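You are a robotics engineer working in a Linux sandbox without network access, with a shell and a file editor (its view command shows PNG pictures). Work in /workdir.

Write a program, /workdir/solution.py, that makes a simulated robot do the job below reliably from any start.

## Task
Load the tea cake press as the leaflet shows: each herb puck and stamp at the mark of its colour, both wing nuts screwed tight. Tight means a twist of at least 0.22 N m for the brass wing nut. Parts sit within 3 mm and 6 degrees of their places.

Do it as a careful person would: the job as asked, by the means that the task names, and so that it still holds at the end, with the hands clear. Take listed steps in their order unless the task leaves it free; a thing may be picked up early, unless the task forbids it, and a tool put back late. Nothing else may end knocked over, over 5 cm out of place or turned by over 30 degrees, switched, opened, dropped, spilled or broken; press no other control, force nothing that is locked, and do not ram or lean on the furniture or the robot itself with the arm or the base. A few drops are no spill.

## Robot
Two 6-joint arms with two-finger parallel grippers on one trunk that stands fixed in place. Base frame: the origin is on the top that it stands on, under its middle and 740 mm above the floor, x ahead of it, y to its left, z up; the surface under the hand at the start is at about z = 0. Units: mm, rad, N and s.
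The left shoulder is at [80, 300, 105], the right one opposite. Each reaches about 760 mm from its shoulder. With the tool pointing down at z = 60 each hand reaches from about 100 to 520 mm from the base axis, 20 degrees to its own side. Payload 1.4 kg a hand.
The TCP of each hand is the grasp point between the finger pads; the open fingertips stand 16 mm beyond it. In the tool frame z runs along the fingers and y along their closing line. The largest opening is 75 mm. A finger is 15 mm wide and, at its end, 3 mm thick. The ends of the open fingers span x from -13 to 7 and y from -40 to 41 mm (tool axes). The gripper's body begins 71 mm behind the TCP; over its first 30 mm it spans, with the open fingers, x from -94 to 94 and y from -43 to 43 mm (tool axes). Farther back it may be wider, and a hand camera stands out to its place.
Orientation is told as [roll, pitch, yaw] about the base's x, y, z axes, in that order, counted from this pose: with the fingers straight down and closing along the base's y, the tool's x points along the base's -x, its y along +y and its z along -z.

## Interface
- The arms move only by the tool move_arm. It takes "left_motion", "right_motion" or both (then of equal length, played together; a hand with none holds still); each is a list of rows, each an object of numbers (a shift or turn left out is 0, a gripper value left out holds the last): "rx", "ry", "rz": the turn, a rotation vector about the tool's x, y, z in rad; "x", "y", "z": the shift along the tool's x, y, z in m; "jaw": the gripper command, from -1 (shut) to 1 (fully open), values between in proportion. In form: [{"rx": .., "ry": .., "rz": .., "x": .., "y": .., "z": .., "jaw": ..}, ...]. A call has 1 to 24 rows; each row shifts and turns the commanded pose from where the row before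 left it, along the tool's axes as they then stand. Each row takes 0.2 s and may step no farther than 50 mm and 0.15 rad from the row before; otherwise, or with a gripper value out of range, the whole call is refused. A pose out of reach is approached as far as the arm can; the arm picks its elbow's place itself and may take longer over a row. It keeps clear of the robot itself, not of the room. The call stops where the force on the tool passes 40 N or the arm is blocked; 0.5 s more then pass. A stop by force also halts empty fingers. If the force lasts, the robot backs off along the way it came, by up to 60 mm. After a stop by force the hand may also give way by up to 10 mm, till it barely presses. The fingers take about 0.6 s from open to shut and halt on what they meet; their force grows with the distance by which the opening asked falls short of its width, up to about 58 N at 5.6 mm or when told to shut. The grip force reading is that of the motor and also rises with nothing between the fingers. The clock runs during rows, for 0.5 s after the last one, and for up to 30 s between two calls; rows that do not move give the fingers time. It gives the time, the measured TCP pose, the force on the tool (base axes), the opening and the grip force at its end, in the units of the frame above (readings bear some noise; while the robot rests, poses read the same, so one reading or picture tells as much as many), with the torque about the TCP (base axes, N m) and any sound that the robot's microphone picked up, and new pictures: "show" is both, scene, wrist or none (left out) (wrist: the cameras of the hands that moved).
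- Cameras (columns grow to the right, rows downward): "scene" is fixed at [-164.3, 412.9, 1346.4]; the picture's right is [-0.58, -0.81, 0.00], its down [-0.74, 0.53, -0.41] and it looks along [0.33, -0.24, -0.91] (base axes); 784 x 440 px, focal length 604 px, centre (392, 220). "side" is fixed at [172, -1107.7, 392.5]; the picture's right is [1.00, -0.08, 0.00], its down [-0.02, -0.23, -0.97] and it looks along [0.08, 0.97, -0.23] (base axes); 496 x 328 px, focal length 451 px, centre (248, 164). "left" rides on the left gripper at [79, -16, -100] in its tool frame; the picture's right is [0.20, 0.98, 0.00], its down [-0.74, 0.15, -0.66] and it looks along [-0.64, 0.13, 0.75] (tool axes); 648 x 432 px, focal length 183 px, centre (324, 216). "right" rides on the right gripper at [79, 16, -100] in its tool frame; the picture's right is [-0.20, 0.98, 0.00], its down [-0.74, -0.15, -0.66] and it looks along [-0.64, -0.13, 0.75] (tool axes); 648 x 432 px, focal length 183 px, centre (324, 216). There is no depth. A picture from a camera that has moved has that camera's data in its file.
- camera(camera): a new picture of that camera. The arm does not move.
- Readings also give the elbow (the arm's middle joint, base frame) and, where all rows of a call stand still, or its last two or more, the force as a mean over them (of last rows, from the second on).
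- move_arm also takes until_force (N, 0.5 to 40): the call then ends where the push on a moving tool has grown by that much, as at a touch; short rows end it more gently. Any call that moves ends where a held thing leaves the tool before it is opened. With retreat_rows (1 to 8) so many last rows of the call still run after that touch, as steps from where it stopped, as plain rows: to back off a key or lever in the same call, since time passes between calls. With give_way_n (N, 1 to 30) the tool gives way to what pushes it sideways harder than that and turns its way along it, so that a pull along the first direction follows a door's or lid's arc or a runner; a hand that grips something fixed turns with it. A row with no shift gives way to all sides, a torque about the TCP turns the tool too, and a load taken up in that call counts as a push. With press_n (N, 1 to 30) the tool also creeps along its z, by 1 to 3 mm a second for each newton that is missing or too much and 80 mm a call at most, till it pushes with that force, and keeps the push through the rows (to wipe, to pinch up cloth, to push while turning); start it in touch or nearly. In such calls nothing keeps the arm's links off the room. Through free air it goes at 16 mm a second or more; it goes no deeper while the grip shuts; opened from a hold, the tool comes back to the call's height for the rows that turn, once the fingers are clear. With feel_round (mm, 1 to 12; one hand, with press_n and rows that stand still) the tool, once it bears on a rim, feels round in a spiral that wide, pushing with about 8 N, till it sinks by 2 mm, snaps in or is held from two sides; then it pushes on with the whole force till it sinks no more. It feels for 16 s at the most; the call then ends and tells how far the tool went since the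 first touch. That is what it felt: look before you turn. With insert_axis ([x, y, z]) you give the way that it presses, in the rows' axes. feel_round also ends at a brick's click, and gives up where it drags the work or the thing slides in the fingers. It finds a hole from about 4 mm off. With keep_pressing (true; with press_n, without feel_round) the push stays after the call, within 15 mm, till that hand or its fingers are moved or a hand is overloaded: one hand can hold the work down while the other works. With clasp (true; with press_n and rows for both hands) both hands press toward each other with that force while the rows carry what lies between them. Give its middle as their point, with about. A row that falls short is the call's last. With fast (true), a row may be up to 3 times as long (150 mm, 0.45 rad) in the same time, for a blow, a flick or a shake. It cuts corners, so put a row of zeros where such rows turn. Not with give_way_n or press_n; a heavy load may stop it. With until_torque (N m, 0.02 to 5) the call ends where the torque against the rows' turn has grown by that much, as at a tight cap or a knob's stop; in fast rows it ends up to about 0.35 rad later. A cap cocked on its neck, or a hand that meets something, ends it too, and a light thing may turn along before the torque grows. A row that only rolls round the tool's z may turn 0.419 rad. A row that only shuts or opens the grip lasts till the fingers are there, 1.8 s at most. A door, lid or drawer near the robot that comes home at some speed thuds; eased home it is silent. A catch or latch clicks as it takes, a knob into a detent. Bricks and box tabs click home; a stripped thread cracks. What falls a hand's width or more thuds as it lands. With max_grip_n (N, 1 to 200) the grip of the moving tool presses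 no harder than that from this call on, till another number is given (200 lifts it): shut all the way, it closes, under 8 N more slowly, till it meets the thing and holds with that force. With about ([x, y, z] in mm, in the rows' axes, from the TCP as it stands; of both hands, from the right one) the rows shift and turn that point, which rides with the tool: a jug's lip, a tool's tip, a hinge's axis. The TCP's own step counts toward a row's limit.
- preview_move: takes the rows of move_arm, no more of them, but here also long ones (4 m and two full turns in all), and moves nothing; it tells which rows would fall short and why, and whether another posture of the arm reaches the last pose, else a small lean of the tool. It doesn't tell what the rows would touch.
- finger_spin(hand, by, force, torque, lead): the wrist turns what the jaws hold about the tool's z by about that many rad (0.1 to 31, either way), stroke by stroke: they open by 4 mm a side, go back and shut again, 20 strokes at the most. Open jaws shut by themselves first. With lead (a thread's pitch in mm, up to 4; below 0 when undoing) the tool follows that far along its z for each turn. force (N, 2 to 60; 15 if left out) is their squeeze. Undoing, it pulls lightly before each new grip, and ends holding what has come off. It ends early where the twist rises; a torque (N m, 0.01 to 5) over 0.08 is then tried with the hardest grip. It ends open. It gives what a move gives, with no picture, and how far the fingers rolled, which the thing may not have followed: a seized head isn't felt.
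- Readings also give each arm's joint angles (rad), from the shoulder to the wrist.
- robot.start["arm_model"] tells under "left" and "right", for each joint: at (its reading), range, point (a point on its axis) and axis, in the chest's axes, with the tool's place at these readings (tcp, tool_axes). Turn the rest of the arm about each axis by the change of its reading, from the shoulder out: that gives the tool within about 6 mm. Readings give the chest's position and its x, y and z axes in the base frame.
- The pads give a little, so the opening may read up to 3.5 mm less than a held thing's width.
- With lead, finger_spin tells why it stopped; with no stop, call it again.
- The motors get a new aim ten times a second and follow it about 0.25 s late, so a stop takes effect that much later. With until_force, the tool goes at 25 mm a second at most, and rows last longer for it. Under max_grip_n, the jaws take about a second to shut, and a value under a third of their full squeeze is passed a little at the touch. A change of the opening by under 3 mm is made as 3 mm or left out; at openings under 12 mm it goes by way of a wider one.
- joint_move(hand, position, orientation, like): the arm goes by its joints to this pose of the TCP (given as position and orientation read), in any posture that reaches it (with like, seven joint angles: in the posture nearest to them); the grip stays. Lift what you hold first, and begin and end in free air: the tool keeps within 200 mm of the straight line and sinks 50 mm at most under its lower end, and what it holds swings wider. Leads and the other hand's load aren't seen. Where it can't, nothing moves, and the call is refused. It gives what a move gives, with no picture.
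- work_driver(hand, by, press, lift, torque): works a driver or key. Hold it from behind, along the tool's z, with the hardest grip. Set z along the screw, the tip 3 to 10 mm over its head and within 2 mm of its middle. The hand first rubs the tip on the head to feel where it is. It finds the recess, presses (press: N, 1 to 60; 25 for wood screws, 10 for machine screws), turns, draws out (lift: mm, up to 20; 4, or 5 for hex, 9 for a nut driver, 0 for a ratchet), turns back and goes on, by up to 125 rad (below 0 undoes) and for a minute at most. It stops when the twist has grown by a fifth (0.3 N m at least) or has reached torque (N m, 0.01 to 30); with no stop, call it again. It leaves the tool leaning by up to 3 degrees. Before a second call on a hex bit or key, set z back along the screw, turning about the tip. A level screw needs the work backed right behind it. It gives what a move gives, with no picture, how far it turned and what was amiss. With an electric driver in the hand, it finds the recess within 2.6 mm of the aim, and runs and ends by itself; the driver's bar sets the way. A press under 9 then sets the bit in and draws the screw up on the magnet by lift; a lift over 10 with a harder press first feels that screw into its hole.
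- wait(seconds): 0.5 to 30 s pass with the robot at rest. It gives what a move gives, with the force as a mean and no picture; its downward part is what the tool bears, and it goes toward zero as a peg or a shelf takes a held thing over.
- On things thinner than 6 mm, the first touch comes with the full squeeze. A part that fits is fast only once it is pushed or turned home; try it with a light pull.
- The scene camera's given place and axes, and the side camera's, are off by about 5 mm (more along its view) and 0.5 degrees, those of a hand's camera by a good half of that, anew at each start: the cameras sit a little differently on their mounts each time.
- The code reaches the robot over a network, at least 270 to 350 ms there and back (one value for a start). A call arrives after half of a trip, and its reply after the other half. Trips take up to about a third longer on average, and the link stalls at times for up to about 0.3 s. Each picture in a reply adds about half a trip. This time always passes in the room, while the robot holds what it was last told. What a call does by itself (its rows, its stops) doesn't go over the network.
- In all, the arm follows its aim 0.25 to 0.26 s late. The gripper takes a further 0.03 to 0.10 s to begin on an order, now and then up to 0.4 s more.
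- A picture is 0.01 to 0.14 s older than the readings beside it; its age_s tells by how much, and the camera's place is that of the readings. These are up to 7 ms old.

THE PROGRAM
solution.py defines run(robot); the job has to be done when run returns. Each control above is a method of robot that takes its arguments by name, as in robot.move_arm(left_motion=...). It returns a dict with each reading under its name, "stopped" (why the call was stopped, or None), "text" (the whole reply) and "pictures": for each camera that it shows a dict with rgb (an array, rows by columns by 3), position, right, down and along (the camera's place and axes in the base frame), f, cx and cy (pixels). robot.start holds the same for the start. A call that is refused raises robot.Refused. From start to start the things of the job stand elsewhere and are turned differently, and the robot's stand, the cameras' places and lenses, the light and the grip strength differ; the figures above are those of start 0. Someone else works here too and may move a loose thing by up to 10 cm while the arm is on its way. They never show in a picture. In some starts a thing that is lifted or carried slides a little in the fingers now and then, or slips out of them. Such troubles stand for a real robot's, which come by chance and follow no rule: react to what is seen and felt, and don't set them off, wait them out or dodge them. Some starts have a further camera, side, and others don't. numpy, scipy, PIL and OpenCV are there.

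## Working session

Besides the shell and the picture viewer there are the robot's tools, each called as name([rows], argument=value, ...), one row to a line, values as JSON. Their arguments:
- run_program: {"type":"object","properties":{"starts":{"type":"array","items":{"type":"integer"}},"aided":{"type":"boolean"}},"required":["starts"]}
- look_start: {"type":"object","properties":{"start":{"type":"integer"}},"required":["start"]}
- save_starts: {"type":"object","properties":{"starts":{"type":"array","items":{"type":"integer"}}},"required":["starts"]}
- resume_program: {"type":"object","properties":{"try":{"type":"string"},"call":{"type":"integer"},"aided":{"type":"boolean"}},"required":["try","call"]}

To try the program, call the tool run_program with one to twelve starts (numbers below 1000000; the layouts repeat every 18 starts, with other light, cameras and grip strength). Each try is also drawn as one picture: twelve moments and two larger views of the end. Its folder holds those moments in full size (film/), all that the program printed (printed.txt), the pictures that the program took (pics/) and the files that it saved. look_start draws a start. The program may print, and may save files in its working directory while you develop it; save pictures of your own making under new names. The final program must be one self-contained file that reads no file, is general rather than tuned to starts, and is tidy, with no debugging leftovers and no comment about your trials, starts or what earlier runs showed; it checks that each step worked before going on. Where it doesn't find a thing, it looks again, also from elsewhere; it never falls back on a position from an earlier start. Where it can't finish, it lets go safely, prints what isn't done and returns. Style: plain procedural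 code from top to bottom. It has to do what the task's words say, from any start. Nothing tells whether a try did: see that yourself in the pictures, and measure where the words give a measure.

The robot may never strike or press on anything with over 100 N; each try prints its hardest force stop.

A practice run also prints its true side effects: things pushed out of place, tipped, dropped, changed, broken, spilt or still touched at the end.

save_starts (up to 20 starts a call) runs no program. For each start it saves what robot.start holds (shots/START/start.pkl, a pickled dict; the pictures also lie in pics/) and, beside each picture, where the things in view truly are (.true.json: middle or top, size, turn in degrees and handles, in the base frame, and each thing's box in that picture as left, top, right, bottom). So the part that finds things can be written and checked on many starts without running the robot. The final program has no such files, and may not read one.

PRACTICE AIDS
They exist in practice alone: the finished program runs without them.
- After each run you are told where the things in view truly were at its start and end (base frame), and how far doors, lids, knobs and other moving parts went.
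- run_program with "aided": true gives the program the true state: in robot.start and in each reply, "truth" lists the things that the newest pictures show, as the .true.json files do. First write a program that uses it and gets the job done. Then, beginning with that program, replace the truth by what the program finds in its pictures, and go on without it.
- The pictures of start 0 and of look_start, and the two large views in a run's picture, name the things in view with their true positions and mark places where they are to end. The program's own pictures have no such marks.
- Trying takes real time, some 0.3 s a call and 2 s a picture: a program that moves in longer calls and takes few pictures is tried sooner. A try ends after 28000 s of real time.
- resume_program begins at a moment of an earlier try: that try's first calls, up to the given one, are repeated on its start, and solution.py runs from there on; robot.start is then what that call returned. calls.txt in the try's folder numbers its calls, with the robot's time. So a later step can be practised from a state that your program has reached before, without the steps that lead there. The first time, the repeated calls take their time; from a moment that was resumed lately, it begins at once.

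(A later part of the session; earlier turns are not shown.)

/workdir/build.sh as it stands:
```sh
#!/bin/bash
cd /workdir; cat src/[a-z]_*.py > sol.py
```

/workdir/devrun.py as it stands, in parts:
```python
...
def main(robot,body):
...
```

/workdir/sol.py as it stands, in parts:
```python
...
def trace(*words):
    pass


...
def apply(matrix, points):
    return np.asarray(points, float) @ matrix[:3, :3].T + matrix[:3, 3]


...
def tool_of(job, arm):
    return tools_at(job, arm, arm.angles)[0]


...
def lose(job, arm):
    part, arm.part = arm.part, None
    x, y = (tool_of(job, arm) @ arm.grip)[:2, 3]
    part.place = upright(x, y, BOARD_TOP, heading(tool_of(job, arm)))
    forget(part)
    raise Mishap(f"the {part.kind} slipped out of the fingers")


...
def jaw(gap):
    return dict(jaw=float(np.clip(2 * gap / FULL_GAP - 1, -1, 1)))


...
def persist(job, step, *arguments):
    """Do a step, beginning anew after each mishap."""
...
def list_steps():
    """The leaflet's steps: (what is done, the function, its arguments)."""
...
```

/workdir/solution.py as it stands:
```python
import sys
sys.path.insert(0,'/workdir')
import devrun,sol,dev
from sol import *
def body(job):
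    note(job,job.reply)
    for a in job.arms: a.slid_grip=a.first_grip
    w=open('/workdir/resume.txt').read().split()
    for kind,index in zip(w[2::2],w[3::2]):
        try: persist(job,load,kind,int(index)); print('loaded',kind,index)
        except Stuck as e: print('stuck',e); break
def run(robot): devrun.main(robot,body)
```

```bash
cd /workdir && cat > x_slip.py <<'E'
"""development only: lets parts fall on the later part of their way"""
import sys
sys.path.insert(0,'/workdir')
import devrun,sol,dev
from sol import *
def body(job):
    rng=np.random.default_rng(int(sum(job.reply['left_position'])*100)); real_play,real_insert=sol.play,sol.insert; state=dict(armed=False); done=set()
    def play(job,arm,rows,picture=False,**o):
        if state['armed'] and arm.part is not None:
            state['armed']=False; k=max(int(len(rows)*rng.uniform(0.45,0.95)),1); real_play(job,arm,rows[:k])
            part=arm.part; arm.part=None; real_play(job,arm,[jaw(arm.gap+8),{}]); arm.part=part
            p=apply(inv(job.bed.place),(tool_of(job,arm)@arm.grip)[:3,3]); print('DROP',part.kind,p.round(),end=' '); sol.trace('DROP',part.kind,p); lose(job,arm)
        return real_play(job,arm,rows,picture,**o)
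    def insert(job,arm,index):
        key=(arm.part.kind,index); state['armed']=key not in done and rng.random()<dict(puck=0.15,beam=0.15).get(key[0],0.35); done.add(key)
        return real_insert(job,arm,index)
    sol.play,sol.insert=play,insert
    steps=list_steps()[:13]+[('nut 1',load,('nut',0)),('nut 2',load,('nut',1))]
    try:
        for name,f,a in steps:
            sol.trace('STEP',name,job.reply['clock']); persist(job,f,*a)
        print('all in')
    except Stuck as e: print('STUCK',name,e)
    finally: sol.play,sol.insert=real_play,real_insert
def run(robot): devrun.main(robot,body)
E
cp x_slip.py solution.py
```

```text
(no output)
```

run_program(starts=[0,1,2,3,4,5,6,7])

```text
start 0: the program ran to its end; ended at 264 s after 88 calls; force stops 0; side effects: none; picture: runs/048_start0/film.png
truly, at the start (base frame, mm): press bed middle [353.0, 119.0, 59.0], turned -90.0 degrees; mould ring middle [229.0, 506.0, 25.0], turned -81.0 degrees; hawthorn puck middle [342.0, 371.0, 16.0], turned -169.0 degrees; red stamp middle [293.0, -208.0, 27.0], turned -10.0 degrees; mould ring middle [243.0, 424.0, 25.0], turned -81.0 degrees; chrysanthemum puck middle [308.0, 547.0, 16.0], turned 18.0 degrees; yellow stamp middle [378.0, -227.0, 27.0], turned 128.0 degrees; mould ring middle [256.0, 342.0, 25.0], turned -81.0 degrees; mint puck middle [299.0, 442.0, 16.0], turned 111.0 degrees; green stamp middle [361.0, -90.0, 27.0], turned -62.0 degrees; press beam middle [374.0, 446.0, 15.0], turned -81.0 degrees; black collar middle [381.0, -161.0, 15.0], turned 104.0 degrees; black collar middle [278.0, -69.0, 15.0], turned -57.0 degrees; brass wing nut middle [219.0, -58.0, 20.0], turned -159.0 degrees; brass wing nut middle [243.0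, -262.0, 20.0], turned 103.0 degrees; stamp board middle [300.0, -171.0, 6.0], turned -86.0 degrees
truly, at the end (base frame, mm): press bed middle [353.0, 119.0, 59.0], turned -90.0 degrees; mould ring middle [464.0, 113.0, 22.0], turned -1.0 degrees; hawthorn puck middle [342.0, 371.0, 16.0], turned -169.0 degrees; red stamp middle [293.0, -208.0, 27.0], turned -10.0 degrees; mould ring middle [353.0, 174.0, 35.0], turned -140.0 degrees; chrysanthemum puck middle [308.0, 547.0, 16.0], turned 18.0 degrees; yellow stamp middle [378.0, -227.0, 27.0], turned 128.0 degrees; mould ring middle [352.0, 119.0, 35.0], turned -143.0 degrees; mint puck middle [299.0, 442.0, 16.0], turned 111.0 degrees; green stamp middle [361.0, -90.0, 27.0], turned -62.0 degrees; press beam middle [374.0, 446.0, 15.0], turned -81.0 degrees; black collar middle [381.0, -161.0, 15.0], turned 104.0 degrees; black collar middle [278.0, -69.0, 15.0], turned -57.0 degrees; brass wing nut middle [219.0, -58.0, 20.0], turned -159.0 degrees; brass wing nut middle [243.0, -262.0, 20.0], turned 103.0 degrees; mould board middle [302.0, 434.0, 6.0], turned -81.0 degrees
DROP ring [-28.  15. 137.] Mishap at 59 s: the ring slipped out of the fingers.
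STUCK placing ring 3 the ring was not found
calls 88 pics 68 real 231 s cpu 30 clock 264.2

start 1: the program ran to its end; ended at 731 s after 315 calls; force stops 0; side effects: none; picture: runs/048_start1/film.png
truly, at the start (base frame, mm): press bed middle [317.0, 130.0, 59.0], turned -160.0 degrees; mould ring middle [298.0, 506.0, 25.0], turned -114.0 degrees; hawthorn puck middle [304.0, 339.0, 16.0], turned 67.0 degrees; red stamp middle [366.0, -141.0, 27.0], turned 35.0 degrees; mould ring middle [265.0, 430.0, 25.0], turned -114.0 degrees; chrysanthemum puck middle [363.0, 477.0, 16.0], turned -114.0 degrees; yellow stamp middle [398.0, -237.0, 27.0], turned -37.0 degrees; mould ring middle [231.0, 354.0, 25.0], turned -114.0 degrees; mint puck middle [330.0, 402.0, 16.0], turned -114.0 degrees; green stamp middle [366.0, -80.0, 27.0], turned -145.0 degrees; press beam middle [386.0, 376.0, 15.0], turned -114.0 degrees; black collar middle [220.0, -98.0, 15.0], turned 153.0 degrees; black collar middle [313.0, -162.0, 15.0], turned 63.0 degrees; brass wing nut middle [276.0, -81.0, 20.0], turned 73.0 degrees; brass wing nut middle [327.0, -228.0, 20.0], turned 169.0 degrees; mould board middle [320.0, 406.0, 6.0], turned -114.0 degrees
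truly, at the end (base frame, mm): press bed middle [317.0, 130.0, 59.0], turned -160.0 degrees; mould ring middle [317.0, 130.0, 35.0], turned 82.0 degrees; hawthorn puck middle [368.0, 149.0, 32.0], turned 80.0 degrees; red stamp middle [368.0, 148.0, 59.0], turned -75.0 degrees; mould ring middle [368.0, 149.0, 35.0], turned 152.0 degrees; chrysanthemum puck middle [318.0, 129.0, 32.0], turned -177.0 degrees; yellow stamp middle [317.0, 130.0, 59.0], turned 0.0 degrees; mould ring middle [266.0, 112.0, 35.0], turned 131.0 degrees; mint puck middle [266.0, 112.0, 32.0], turned -173.0 degrees; green stamp middle [267.0, 112.0, 59.0], turned 109.0 degrees; press beam middle [317.0, 130.0, 85.0], turned -161.0 degrees; black collar middle [221.0, 96.0, 99.0], turned 146.0 degrees; black collar middle [413.0, 165.0, 99.0], turned 90.0 degrees; brass wing nut middle [413.0, 165.0, 127.0], turned 130.0 degrees; brass wing nut middle [221.0, 96.0, 126.0], turned 70.0 degrees; stamp board middle [316.0, -165.0, 6.0], turned -78.0 degrees
DROP ring [  -7. -146.   73.] Mishap at 102 s: the ring slipped out of the fingers.
DROP stamp [-55.  54.  69.] Mishap at 221 s: the stamp slipped out of the fingers.
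DROP collar [-47.  62. 153.] Mishap at 453 s: the collar slipped out of the fingers.
DROP nut [ 40.  73. 152.] Mishap at 560 s: the nut slipped out of the fingers.
Mishap at 616 s: the nut slipped out of the fingers.
all in
calls 315 pics 153 real 751 s cpu 78 clock 730.3

start 2: the program ran to its end; ended at 588 s after 267 calls; force stops 0; side effects: none; picture: runs/048_start2/film.png
truly, at the start (base frame, mm): press bed middle [257.0, 182.0, 59.0], turned 135.0 degrees; mould ring middle [242.0, 566.0, 25.0], turned 9.0 degrees; hawthorn puck middle [318.0, 437.0, 16.0], turned -169.0 degrees; red stamp middle [319.0, -144.0, 27.0], turned -20.0 degrees; mould ring middle [236.0, 495.0, 25.0], turned -83.0 degrees; chrysanthemum puck middle [296.0, 586.0, 16.0], turned -83.0 degrees; yellow stamp middle [338.0, -222.0, 27.0], turned -95.0 degrees; mould ring middle [246.0, 412.0, 25.0], turned -83.0 degrees; mint puck middle [314.0, 513.0, 16.0], turned -34.0 degrees; green stamp middle [364.0, -67.0, 27.0], turned 142.0 degrees; press beam middle [368.0, 511.0, 15.0], turned -83.0 degrees; black collar middle [292.0, -92.0, 15.0], turned 70.0 degrees; black collar middle [209.0, -164.0, 15.0], turned 155.0 degrees; brass wing nut middle [263.0, -44.0, 20.0], turned 175.0 degrees; brass wing nut middle [264.0, -235.0, 20.0], turned 39.0 degrees; mould board middle [296.0, 502.0, 6.0], turned -83.0 degrees
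truly, at the end (base frame, mm): press bed middle [257.0, 182.0, 59.0], turned 135.0 degrees; mould ring middle [295.0, 143.0, 35.0], turned 28.0 degrees; hawthorn puck middle [295.0, 142.0, 32.0], turned 112.0 degrees; red stamp middle [295.0, 142.0, 59.0], turned -1.0 degrees; mould ring middle [257.0, 181.0, 35.0], turned -38.0 degrees; chrysanthemum puck middle [258.0, 180.0, 32.0], turned -160.0 degrees; yellow stamp middle [258.0, 181.0, 59.0], turned -39.0 degrees; mould ring middle [219.0, 220.0, 35.0], turned -138.0 degrees; mint puck middle [220.0, 220.0, 32.0], turned -97.0 degrees; green stamp middle [219.0, 219.0, 59.0], turned -81.0 degrees; press beam middle [256.0, 182.0, 85.0], turned 135.0 degrees; black collar middle [329.0, 109.0, 99.0], turned -76.0 degrees; black collar middle [185.0, 254.0, 99.0], turned -82.0 degrees; brass wing nut middle [185.0, 254.0, 126.0], turned 125.0 degrees; brass wing nut middle [329.0, 109.0, 127.0], turned 33.0 degrees; mould board middle [296.0, 502.0, 6.0], turned -83.0 degrees
Mishap at 42 s: the ring slipped out of the fingers.
Mishap at 55 s: the ring slipped out of the fingers.
Mishap at 98 s: the ring slipped out of the fingers.
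Mishap at 132 s: the ring is not where or how it was.
Mishap at 528 s: the nut slipped out of the fingers.
all in
calls 267 pics 127 real 594 s cpu 48 clock 587.8

start 3: the program ran to its end; ended at 595 s after 292 calls; force stops 0; side effects: none; picture: runs/048_start3/film.png
truly, at the start (base frame, mm): press bed middle [279.0, 140.0, 59.0], turned -3.0 degrees; mould ring middle [234.0, 441.0, 25.0], turned -90.0 degrees; hawthorn puck middle [305.0, 275.0, 16.0], turned -90.0 degrees; red stamp middle [367.0, -192.0, 27.0], turned -95.0 degrees; mould ring middle [234.0, 358.0, 25.0], turned -90.0 degrees; chrysanthemum puck middle [307.0, 460.0, 16.0], turned 160.0 degrees; yellow stamp middle [311.0, -324.0, 27.0], turned 49.0 degrees; mould ring middle [234.0, 275.0, 25.0], turned -90.0 degrees; mint puck middle [307.0, 367.0, 16.0], turned 77.0 degrees; green stamp middle [341.0, -138.0, 27.0], turned -90.0 degrees; press beam middle [367.0, 358.0, 15.0], turned -90.0 degrees; black collar middle [277.0, -213.0, 15.0], turned -128.0 degrees; black collar middle [404.0, -239.0, 7.0], turned 180.0 degrees; brass wing nut middle [283.0, -105.0, 20.0], turned 150.0 degrees; brass wing nut middle [236.0, -307.0, 20.0], turned 102.0 degrees; mould board middle [294.0, 358.0, 6.0], turned -90.0 degrees
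truly, at the end (base frame, mm): press bed middle [279.0, 140.0, 59.0], turned -3.0 degrees; mould ring middle [333.0, 137.0, 35.0], turned -131.0 degrees; hawthorn puck middle [225.0, 142.0, 32.0], turned -105.0 degrees; red stamp middle [225.0, 142.0, 59.0], turned -67.0 degrees; mould ring middle [225.0, 143.0, 35.0], turned -156.0 degrees; chrysanthemum puck middle [279.0, 140.0, 32.0], turned 56.0 degrees; yellow stamp middle [279.0, 140.0, 59.0], turned 123.0 degrees; mould ring middle [279.0, 140.0, 35.0], turned -129.0 degrees; mint puck middle [333.0, 136.0, 32.0], turned 59.0 degrees; green stamp middle [333.0, 137.0, 59.0], turned -70.0 degrees; press beam middle [280.0, 139.0, 85.0], turned 177.0 degrees; black collar middle [178.0, 146.0, 99.0], turned -95.0 degrees; black collar middle [381.0, 134.0, 99.0], turned -108.0 degrees; brass wing nut middle [178.0, 146.0, 127.0], turned 107.0 degrees; brass wing nut middle [381.0, 134.0, 126.0], turned -72.0 degrees; mould board middle [294.0, 358.0, 6.0], turned -90.0 degrees
Mishap at 93 s: the puck is not where or how it was.
Mishap at 98 s: the puck is not where or how it was.
DROP nut [ -76. -111.  152.] Mishap at 430 s: the nut slipped out of the fingers.
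DROP nut [ 50. -42. 152.] Mishap at 491 s: the nut slipped out of the fingers.
all in
calls 292 pics 145 real 657 s cpu 74 clock 594.7

start 4: the program ran to its end; ended at 516 s after 156 calls; force stops 0; side effects: none; picture: runs/048_start4/film.png
truly, at the start (base frame, mm): press bed middle [333.0, 181.0, 59.0], turned 79.0 degrees; mould ring middle [243.0, 550.0, 25.0], turned -74.0 degrees; hawthorn puck middle [357.0, 410.0, 16.0], turned -74.0 degrees; red stamp middle [346.0, -130.0, 27.0], turned -178.0 degrees; mould ring middle [267.0, 486.0, 25.0], turned -173.0 degrees; chrysanthemum puck middle [320.0, 544.0, 16.0], turned 98.0 degrees; yellow stamp middle [325.0, -227.0, 27.0], turned -31.0 degrees; mould ring middle [289.0, 390.0, 25.0], turned -74.0 degrees; mint puck middle [338.0, 480.0, 16.0], turned 72.0 degrees; green stamp middle [374.0, -58.0, 27.0], turned 7.0 degrees; press beam middle [393.0, 507.0, 15.0], turned -74.0 degrees; black collar middle [262.0, -127.0, 15.0], turned -91.0 degrees; black collar middle [274.0, -184.0, 15.0], turned -37.0 degrees; brass wing nut middle [282.0, -62.0, 20.0], turned -160.0 degrees; brass wing nut middle [226.0, -259.0, 20.0], turned 120.0 degrees; mould board middle [323.0, 487.0, 6.0], turned -74.0 degrees
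truly, at the end (base frame, mm): press bed middle [333.0, 181.0, 59.0], turned 79.0 degrees; mould ring middle [343.0, 233.0, 35.0], turned 150.0 degrees; hawthorn puck middle [378.0, 207.0, 35.0], turned 81.0 degrees; red stamp middle [346.0, -130.0, 27.0], turned -178.0 degrees; mould ring middle [333.0, 181.0, 35.0], turned 150.0 degrees; chrysanthemum puck middle [320.0, 544.0, 16.0], turned 98.0 degrees; yellow stamp middle [325.0, -227.0, 27.0], turned -31.0 degrees; mould ring middle [324.0, 127.0, 35.0], turned -71.0 degrees; mint puck middle [338.0, 480.0, 16.0], turned 72.0 degrees; green stamp middle [374.0, -58.0, 27.0], turned 7.0 degrees; press beam middle [393.0, 507.0, 15.0], turned -74.0 degrees; black collar middle [262.0, -127.0, 15.0], turned -91.0 degrees; black collar middle [274.0, -184.0, 15.0], turned -37.0 degrees; brass wing nut middle [282.0, -62.0, 20.0], turned -160.0 degrees; brass wing nut middle [226.0, -259.0, 20.0], turned 120.0 degrees; press leaflet middle [579.0, 15.0, 133.0], turned -89.0 degrees
Mishap at 81 s: the ring is not where or how it was.
Mishap at 86 s: the ring is not where or how it was.
DROP puck [ 57. -22. 149.] Mishap at 134 s: the puck slipped out of the fingers.
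Mishap at 309 s: the puck is not where or how it was.
STUCK placing puck 1 the puck has fallen over where it cannot be gripped
calls 156 pics 120 real 458 s cpu 80 clock 515.4

start 5: the program ran to its end; ended at 258 s after 103 calls; force stops 0; side effects: none; picture: runs/048_start5/film.png
truly, at the start (base frame, mm): press bed middle [234.0, 87.0, 59.0], turned 159.0 degrees; mould ring middle [281.0, 481.0, 25.0], turned -105.0 degrees; hawthorn puck middle [324.0, 324.0, 16.0], turned 78.0 degrees; red stamp middle [309.0, -235.0, 27.0], turned 26.0 degrees; mould ring middle [259.0, 401.0, 25.0], turned -105.0 degrees; chrysanthemum puck middle [342.0, 469.0, 16.0], turned 85.0 degrees; yellow stamp middle [346.0, -286.0, 27.0], turned -83.0 degrees; mould ring middle [237.0, 321.0, 25.0], turned -105.0 degrees; mint puck middle [327.0, 382.0, 16.0], turned -105.0 degrees; green stamp middle [303.0, -134.0, 27.0], turned -57.0 degrees; press beam middle [387.0, 366.0, 15.0], turned -105.0 degrees; black collar middle [215.0, -196.0, 15.0], turned 96.0 degrees; black collar middle [362.0, -232.0, 15.0], turned -86.0 degrees; brass wing nut middle [236.0, -106.0, 20.0], turned -5.0 degrees; brass wing nut middle [284.0, -292.0, 20.0], turned 15.0 degrees; mould board middle [317.0, 385.0, 6.0], turned -105.0 degrees
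truly, at the end (base frame, mm): press bed middle [234.0, 87.0, 59.0], turned 159.0 degrees; mould ring middle [234.0, 87.0, 35.0], turned -101.0 degrees; hawthorn puck middle [324.0, 324.0, 16.0], turned 78.0 degrees; red stamp middle [309.0, -235.0, 27.0], turned 26.0 degrees; mould ring middle [284.0, 67.0, 35.0], turned 91.0 degrees; chrysanthemum puck middle [342.0, 469.0, 16.0], turned 85.0 degrees; yellow stamp middle [346.0, -286.0, 27.0], turned -83.0 degrees; mould ring middle [298.0, 156.0, 23.0], turned 122.0 degrees; mint puck middle [327.0, 382.0, 16.0], turned -105.0 degrees; green stamp middle [303.0, -134.0, 27.0], turned -57.0 degrees; press beam middle [387.0, 366.0, 15.0], turned -105.0 degrees; black collar middle [215.0, -196.0, 15.0], turned 96.0 degrees; black collar middle [362.0, -232.0, 15.0], turned -86.0 degrees; brass wing nut middle [236.0, -106.0, 20.0], turned -5.0 degrees; brass wing nut middle [284.0, -292.0, 20.0], turned 15.0 degrees; stamp board middle [286.0, -213.0, 6.0], turned -83.0 degrees
DROP ring [  12. -171.  115.] Mishap at 43 s: the ring slipped out of the fingers.
DROP ring [ -29. -105.   73.] Mishap at 94 s: the ring slipped out of the fingers.
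DROP ring [ 23. -56.  72.] Mishap at 165 s: the ring slipped out of the fingers.
Mishap at 182 s: the fingers missed the ring.
Mishap at 201 s: the fingers missed the ring.
Mishap at 211 s: the ring is not where or how it was.
Mishap at 225 s: the ring is not where or how it was.
Mishap at 246 s: the fingers missed the ring.
Mishap at 258 s: the ring is not where or how it was.
STUCK placing ring 3 the same step went wrong seven times
calls 103 pics 54 real 257 s cpu 43 clock 257.9

start 6: the program ran to its end; ended at 303 s after 100 calls; force stops 0; side effects: none; picture: runs/048_start6/film.png
truly, at the start (base frame, mm): press bed middle [271.0, 82.0, 59.0], turned -161.0 degrees; mould ring middle [181.0, 495.0, 25.0], turned -90.0 degrees; hawthorn puck middle [252.0, 329.0, 16.0], turned -90.0 degrees; red stamp middle [283.0, -155.0, 27.0], turned -87.0 degrees; mould ring middle [176.0, 431.0, 25.0], turned -113.0 degrees; chrysanthemum puck middle [252.0, 495.0, 16.0], turned -90.0 degrees; yellow stamp middle [305.0, -209.0, 27.0], turned 86.0 degrees; mould ring middle [181.0, 329.0, 25.0], turned -90.0 degrees; mint puck middle [252.0, 412.0, 16.0], turned -90.0 degrees; green stamp middle [262.0, -84.0, 27.0], turned 23.0 degrees; press beam middle [314.0, 412.0, 15.0], turned -90.0 degrees; black collar middle [191.0, -132.0, 15.0], turned -87.0 degrees; black collar middle [250.0, -274.0, 15.0], turned -18.0 degrees; brass wing nut middle [188.0, -69.0, 20.0], turned -177.0 degrees; brass wing nut middle [198.0, -249.0, 20.0], turned -177.0 degrees; mould board middle [241.0, 412.0, 6.0], turned -90.0 degrees
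truly, at the end (base frame, mm): press bed middle [271.0, 82.0, 59.0], turned -161.0 degrees; mould ring middle [314.0, 364.0, 39.0], turned -169.0 degrees; hawthorn puck middle [252.0, 329.0, 16.0], turned -90.0 degrees; red stamp middle [283.0, -155.0, 27.0], turned -87.0 degrees; mould ring middle [321.0, 99.0, 35.0], turned 88.0 degrees; chrysanthemum puck middle [252.0, 495.0, 16.0], turned -90.0 degrees; yellow stamp middle [305.0, -209.0, 27.0], turned 86.0 degrees; mould ring middle [271.0, 82.0, 35.0], turned 117.0 degrees; mint puck middle [252.0, 412.0, 16.0], turned -90.0 degrees; green stamp middle [262.0, -84.0, 27.0], turned 23.0 degrees; press beam middle [314.0, 412.0, 15.0], turned -90.0 degrees; black collar middle [191.0, -132.0, 15.0], turned -87.0 degrees; black collar middle [250.0, -274.0, 15.0], turned -18.0 degrees; brass wing nut middle [188.0, -69.0, 20.0], turned -177.0 degrees; brass wing nut middle [198.0, -249.0, 20.0], turned -177.0 degrees; mould board middle [241.0, 412.0, 6.0], turned -90.0 degrees
DROP ring [-127. -254.   72.] Mishap at 81 s: the ring slipped out of the fingers.
STUCK placing ring 3 the ring was not found
calls 100 pics 67 real 263 s cpu 29 clock 302.5

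start 7: the program ran to its end; ended at 618 s after 277 calls; force stops 0; side effects: none; picture: runs/048_start7/film.png
truly, at the start (base frame, mm): press bed middle [311.0, 202.0, 59.0], turned 18.0 degrees; mould ring middle [236.0, 539.0, 25.0], turned -81.0 degrees; hawthorn puck middle [326.0, 357.0, 16.0], turned 52.0 degrees; red stamp middle [365.0, -97.0, 27.0], turned 67.0 degrees; mould ring middle [249.0, 457.0, 25.0], turned -81.0 degrees; chrysanthemum puck middle [298.0, 533.0, 16.0], turned -26.0 degrees; yellow stamp middle [376.0, -184.0, 27.0], turned -119.0 degrees; mould ring middle [263.0, 376.0, 25.0], turned -81.0 degrees; mint puck middle [320.0, 469.0, 16.0], turned -81.0 degrees; green stamp middle [369.0, -1.0, 27.0], turned -7.0 degrees; press beam middle [381.0, 479.0, 15.0], turned -81.0 degrees; black collar middle [263.0, -219.0, 7.0], turned 56.0 degrees; black collar middle [329.0, -39.0, 15.0], turned -94.0 degrees; brass wing nut middle [274.0, 4.0, 20.0], turned 90.0 degrees; brass wing nut middle [275.0, -138.0, 20.0], turned 2.0 degrees; mould board middle [309.0, 467.0, 6.0], turned -81.0 degrees
truly, at the end (base frame, mm): press bed middle [311.0, 202.0, 59.0], turned 18.0 degrees; mould ring middle [362.0, 219.0, 35.0], turned -95.0 degrees; hawthorn puck middle [260.0, 187.0, 32.0], turned -42.0 degrees; red stamp middle [261.0, 186.0, 59.0], turned 49.0 degrees; mould ring middle [311.0, 202.0, 35.0], turned -150.0 degrees; yellow stamp middle [311.0, 202.0, 59.0], turned -37.0 degrees; mould ring middle [260.0, 186.0, 35.0], turned -141.0 degrees; green stamp middle [363.0, 220.0, 59.0], turned 1.0 degrees; press beam middle [310.0, 203.0, 85.0], turned -162.0 degrees; black collar middle [408.0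, 233.0, 99.0], turned 170.0 degrees; black collar middle [214.0, 171.0, 99.0], turned -169.0 degrees; brass wing nut middle [408.0, 234.0, 126.0], turned 129.0 degrees; brass wing nut middle [214.0, 171.0, 127.0], turned -52.0 degrees; press leaflet middle [592.0, 38.0, 133.0], turned -84.0 degrees; mould board middle [309.0, 467.0, 6.0], turned -81.0 degrees; stamp board middle [318.0, -66.0, 6.0], turned -98.0 degrees
DROP puck [-30.  16.  82.] Mishap at 113 s: the puck slipped out of the fingers.
DROP puck [ 81.  59. 124.] Mishap at 194 s: the puck slipped out of the fingers.
DROP stamp [-49. -17.  69.] Mishap at 244 s: the stamp slipped out of the fingers.
DROP collar [  32. -150.  152.] Mishap at 511 s: the collar slipped out of the fingers.
all in
calls 277 pics 139 real 631 s cpu 56 clock 617.6
```

```bash
cd /workdir && ./build.sh && cp dev_solution.py solution.py && wc -l sol.py src/*.py && cat final.sh && cat dev_solution.py && ls runs | tail -20
```

```text
  1971 sol.py
   279 src/a_base.py
   293 src/b_vision.py
   203 src/c_arms.py
   243 src/d_look.py
   203 src/e_move.py
    55 src/f_survey.py
   248 src/g_grasp.py
   197 src/h_insert.py
   176 src/i_nuts.py
    74 src/j_run.py
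  3942 total
#!/bin/bash
cd /workdir; ./build.sh
python - <<'P'
import re
s=open('sol.py').read()
s=s.replace('def trace(*words):\n    pass\n\n\n','')
s=re.sub(r'\n *if fit\.quality > 0\.2:\n *trace\(.*','',s)
s=re.sub(r'\n *trace\(.*','',s)
assert not re.search(r'(?<!np\.)trace',s)
compile(s,'s','exec'); open('solution.py','w').write(s)
P
import sys
sys.path.insert(0,'/workdir')
import devrun,sol
def run(robot): devrun.main(robot,sol.do_job)
046_start341
046_start342
046_start343
046_start344
046_start345
046_start346
046_start347
046_start348
046_start349
046_start350
046_start351
047_start347
048_start0
048_start1
048_start2
048_start3
048_start4
048_start5
048_start6
048_start7
```

```bash
cd /workdir && cat src/d_look.py
```

```text
# ---------------------------------------------------------------- keeping track of things

GOOD_FIT, WEAK_FIT = 0.45, 0.33
SUPPORT = dict(bed=0.42, board=0.6)
NUT_TURNS = tuple(np.arange(-12, 12) * np.pi / 24)


def forget(part):
    """Enter a part as lost from sight; from now on it may have fallen over."""
    part.kind, part.lost, part.upset = part.role, True, True


def floor_under(job, points):
    """The height of the table, the board or the bed under each point."""
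    heights = np.zeros(len(points))
    for landmark in known_landmarks(job):
        heights[stands_on(landmark, points)] = BED_TOP if landmark is job.bed else BOARD_TOP
    return heights


def floor_at(job, place):
    return floor_under(job, place[None, :3, 3])[0]


def known_things(job):
    return [part for part in job.parts if not part.lost] + [job.bed] * (job.bed.place is not None)


def in_hand(job, part):
    return any(arm.part is part for arm in job.arms)


def hand_view(job, arm):
    """The hand camera's newest picture, with all that may hide things in it."""
    view = make_view(job.reply["pictures"].get(arm.hand) or job.robot.camera(camera=arm.hand)["pictures"][arm.hand])
    aim(job, arm, view)
    return view


def aim(job, arm, view):
    view.camera = tool_of(job, arm) @ mount_of(job, arm)
    view.blocks = []
    for each in job.arms:
        tool = tool_of(job, each)
        view.blocks.append((tool, gripper_solids(round(each.gap)), None))
        if each.part is not None:
            each.part.place = tool @ each.grip
    view.blocks += [(thing.place, SHAPES[thing.kind].solids, thing) for thing in known_things(job)
                    if apart(thing.place, view.camera) < 450]


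def shown(view, thing):
    """The share of a thing's outline that should show in a view."""
    return seen_edges(view, thing.kind, thing, [], inv(view.camera) @ thing.place)[3]


def learn_mount(job, arm, view):
    """Find how the camera sits on the hand from the fingertips in its picture."""
    slopes = mount_slopes(job, arm, np.eye(4))
    spread = slopes @ job.doubt @ slopes.T + np.diag(np.square([0.1, 0.1, 0.1, 0.002, 0.002, 0.002]))
    fit = fit_edges(view, lambda _: fingertip_edges(arm.gap), inv(mount_of(job, arm)), spread)
    trace("mount", arm.hand, fit.support, fit.step)
    if fit.support > 0.6:
        learn(job, slopes, spread, fit)
    aim(job, arm, view)


def fit_landmark(job, arm, view, landmark):
    """Fit a landmark's edges within what the filter leaves in doubt."""
    aim(job, arm, view)
    slopes = landmark_slopes(job, arm, landmark)
    spread = slopes @ job.doubt @ slopes.T + np.diag(np.square([0.1, 0.1, 0.1, 0.001, 0.001, 0.0005]))
    riders = [part for part in job.seated.values() if part.kind in ("ring", "beam") and landmark is job.bed]
    edges = partial(seen_edges, view, landmark.kind, landmark, riders)
    fit = fit_edges(view, edges, inv(view.camera) @ landmark.place, spread)
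    fit.slopes, fit.spread, fit.surprise = slopes, spread, fit.step @ np.linalg.solve(spread, fit.step)
    trace("landmark", landmark.kind, fit.support, fit.visible, fit.surprise, fit.step)
    return fit


def sight_landmark(job, arm, view, landmark):
    """Correct the filter by a landmark's edges. Someone may have moved it: then it is entered anew.
    Tells whether it was seen."""
    fit = fit_landmark(job, arm, view, landmark)
    if fit.support < SUPPORT[landmark.kind] + 0.1:
        near = [each for each in landmark_fits(view, landmark.kind, landmark)
                if apart(each.place, landmark.place) < 130]
        if near and near[0].support > fit.support + 0.12:
            set_landmark(job, landmark, near[0].place)
            fit = fit_landmark(job, arm, view, landmark)
    elif fit.surprise > 12 and norm(fit.step[:2]) > 5:
        set_landmark(job, landmark, landmark.place)
        fit = fit_landmark(job, arm, view, landmark)
    landmark.missed = fit.support < SUPPORT[landmark.kind]
    if not landmark.missed:
        learn(job, fit.slopes, fit.spread, fit)
        aim(job, arm, view)
        landmark.sighted = True
    return not landmark.missed


def sight_part(job, view, part):
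    """Refit a part that stands somewhere. Tells whether it is still there. Brass shows only faintly on wood."""
    refit = partial(fit_thing, view, part.kind, part.colour, part.place, (2.5, 2.5, 1.0, 0.02, 0.02, 0.06), part)
    fit = refit()
    if part.role == "nut" and fit.match < 0.6:
        other = refit(NUT_TURNS)
        fit = other if other.match > fit.match + 0.08 else fit
    trace("part", part.kind, part.colour, fit.match, fit.paint, fit.visible, fit.step)
    if part.upset and not part.seated and fit.match < 0.7:
        rivals = {kind: fit_roughly(view, kind, part.colour, levelled(part.place), part)
                  for kind in [part.role] + FALLEN[part.role] if kind != part.kind}
        trace("form", {kind: round(each.match, 2) for kind, each in rivals.items()})
        for kind in sorted(rivals, key=lambda kind: -rivals[kind].match):
            if rivals[kind].match > max(fit.match + 0.1, 0.4):
                part.kind, fit = kind, rivals[kind]
    there = fit.match > (0.18 if part.kind == "nut" and floor_at(job, part.place) == 0 else 0.33)
    if fit.match > 0.38 or there and norm(fit.step[:2]) < 2:
        part.place = fit.place
    return there


def fit_roughly(view, kind, colour, guess, owner=None):
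    """Fit a part that may lie in any turn within about a centimetre of a guess."""
    yaws = [0.0] if kind in ROUND else np.radians(np.arange(0, 360, 12))
    return fit_thing(view, kind, colour, guess, (3, 3, 1.5, 0.06, 0.04, 0.1), owner, yaws, 4)


def ground_match(job, view, kind, place):
    """How well the ground round a part looks like the table, board or bed that should be there."""
    points = apply(place, along(oblong(128, 24, 0), 10)[0] if kind == "beam" else circle(RADIUS[kind] + 8, 0, 24))
    points[:, 2] = floor_under(job, points)
    eye = apply(inv(place), view.camera[:3, 3])
    points = points[~np.any([hidden(apply(inv(place), points), eye, body, 2) for body in SHAPES[kind].solids], axis=0)]
    seen = apply(inv(view.camera), points)
    clear = in_sight(view, seen, None)
    if clear.sum() < 4:
        return 0.0
    rgb = sample(view.rgb, project(view, seen[clear]))[0]
    wood, coloured = colour_match(rgb, "warm"), colour_match(rgb, "coloured")
    return np.mean(np.where(points[clear, 2] == 0, wood, (1 - wood) * (1 - coloured)))


def fit_candidate(job, view, kind, colour, guess):
    """Fit a part to a spot that the search gave for a part on a board."""
    ray = guess[:3, 3] + (0, 0, SHAPES[kind].top) - view.camera[:3, 3]
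    guess = pose(ray * (floor_at(job, guess) - BOARD_TOP) / ray[2]) @ guess
    spread = (3, 3, 1.5, 0.04, 0.04, 0.03 if kind == "beam" else 0.1)
    if "tilted" in kind:
        fit = fit_roughly(view, kind, colour, guess)
    else:
        fit = fit_thing(view, kind, colour, guess, spread, yaws=NUT_TURNS if kind == "nut" else None)
    grounded = ramp(ground_match(job, view, kind, fit.place), 0.4, 0.7)
    expected = any(part.upset and part.lost and apart(part.place, fit.place) < 50 for part in job.parts)
    fit.quality *= max(grounded, 0.8 * expected) * ramp(fit.visible, 0.4, 0.7)
    if kind == "puck" and fit.quality > WEAK_FIT:
        as_stamp = fit_thing(view, "stamp", colour, fit.place, spread)
        fit.quality *= as_stamp.quality <= fit.quality - 0.1
    return fit


def perched_fits(job, view, kind, colour):
    """Fits of a part that has come to rest, perhaps askew, on the bed or on the rings or the beam in the press."""
    tops = {round(part.place[2, 3]) + HEIGHT[part.kind] for part in job.seated.values() if part.kind in ("ring", "beam")}
    fits = [fit_thing(view, kind, colour, guess, (3, 3, 3, 0.12, 0.12, 0.1), yaws=NUT_TURNS if kind == "nut" else None)
            for floor in tops | {BED_TOP + 3} for guess in candidates(view, kind, colour, floor, 4)
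            if floor_at(job, guess) == BED_TOP]
    return [fit for fit in fits if fit.visible > 0.55]


def overlap(kind, place, thing):
    spot = (inv(thing.place) @ place)[:3, 3]
    if thing.kind in ("beam", "bed"):
        spot[0] = max(abs(spot[0]) - 120 + RADIUS[thing.kind], 0)
    level = 5 - HEIGHT[kind] < spot[2] < 0.7 * HEIGHT.get(thing.kind, BED_TOP)
    return level and norm(spot[:2]) < 0.8 * (RADIUS[kind] + RADIUS[thing.kind])


def may_be_at(job, part, place):
    """Only an upset part can be on the press, and what shows its colour on the bed's marks is one of these."""
    if floor_at(job, place) < BED_TOP:
        return True
    on_marks = (np.abs((inv(job.bed.place) @ place)[:3, 3] - (0, -38, BED_TOP)) < (85, 15, 10)).all()
    return part.upset and not (on_marks and part.role in ("puck", "stamp", "nut"))


def discover(job, view, least_quality=GOOD_FIT):
    """Search a view for the parts whose places are not known."""
    wanted, fits = [part for part in job.parts if part.lost], []
    for role, colour in dict.fromkeys((part.role, part.colour) for part in wanted):
        count = 3 if colour or role == "beam" else 8
        guesses = [(role, guess) for guess in candidates(view, role, colour, BOARD_TOP, count)]
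        if any(part.upset and (part.role, part.colour) == (role, colour) for part in wanted):
            guesses += [(kind, guess) for kind in FALLEN[role] for guess in blobs(view, kind, colour, BOARD_TOP, 3)]
            fits += [(fit, role, role, colour) for fit in perched_fits(job, view, role, colour)]
        fits += [(fit_candidate(job, view, kind, colour, guess), role, kind, colour) for kind, guess in guesses]
    for fit, role, kind, colour in sorted(fits, key=lambda entry: -entry[0].quality - 0.08 * (entry[2] == entry[1])):
        part = next((part for part in wanted if (part.role, part.colour) == (role, colour) and part.lost
                     and may_be_at(job, part, fit.place)), None)
        free = not any(overlap(kind, fit.place, thing) for thing in known_things(job))
        if fit.quality > 0.2:
            trace("candidate", kind, colour, fit.quality, fit.paint, fit.visible, fit.place[:3, 3], free, part is not None)
        if part is not None and free and fit.quality > least_quality:
            part.kind, part.place, part.lost = kind, fit.place, False


def landmark_fits(view, kind, owner=None):
    """The good fits of a bed or a board anywhere in a view, the best first."""
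    fits = [fit_thing(view, kind, None, guess, (8, 8, 8, 0.02, 0.02, 0.06), owner)
            for guess in candidates(view, kind, None, 0, 4)]
    return sorted((fit for fit in fits if fit.quality > GOOD_FIT), key=lambda fit: -fit.quality)


def discover_landmarks(job, view):
    """Search a view for the bed and the boards, as far as they are not known or were not where they should be."""
    for kind in dict.fromkeys(landmark.kind for landmark in job.landmarks if landmark.missed):
        for fit in landmark_fits(view, kind):
            wanted = [landmark for landmark in job.landmarks if landmark.kind == kind and landmark.missed
                      and (landmark.place is None or apart(fit.place, landmark.place) < 160)]
            if wanted and all(other.missed or apart(fit.place, other.place) > 140 for other in job.landmarks):
                set_landmark(job, wanted[0], fit.place)


def observe(job, arm):
    """Take in the hand camera's newest picture: first the landmarks, then what the hand holds, then the parts."""
    view = hand_view(job, arm)
    tool = tool_of(job, arm)
    for landmark in sorted(known_landmarks(job), key=lambda each: apart(each.place, tool)):
        if apart(landmark.place, tool) < 230 and shown(view, landmark) > (0.12 if landmark is job.bed else 0.25):
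            if sight_landmark(job, arm, view, landmark) and landmark is job.bed:
                read_marks(job, view)
    gone = []
    for part in job.parts:
        if not (part.lost or part.seated or in_hand(job, part)) and apart(part.place, tool) < 130 \
                and shown(view, part) > 0.55 and not sight_part(job, view, part):
            forget(part)
            gone.append(part)
    if gone:
        aim(job, arm, view)
        discover(job, view)
    return view
```

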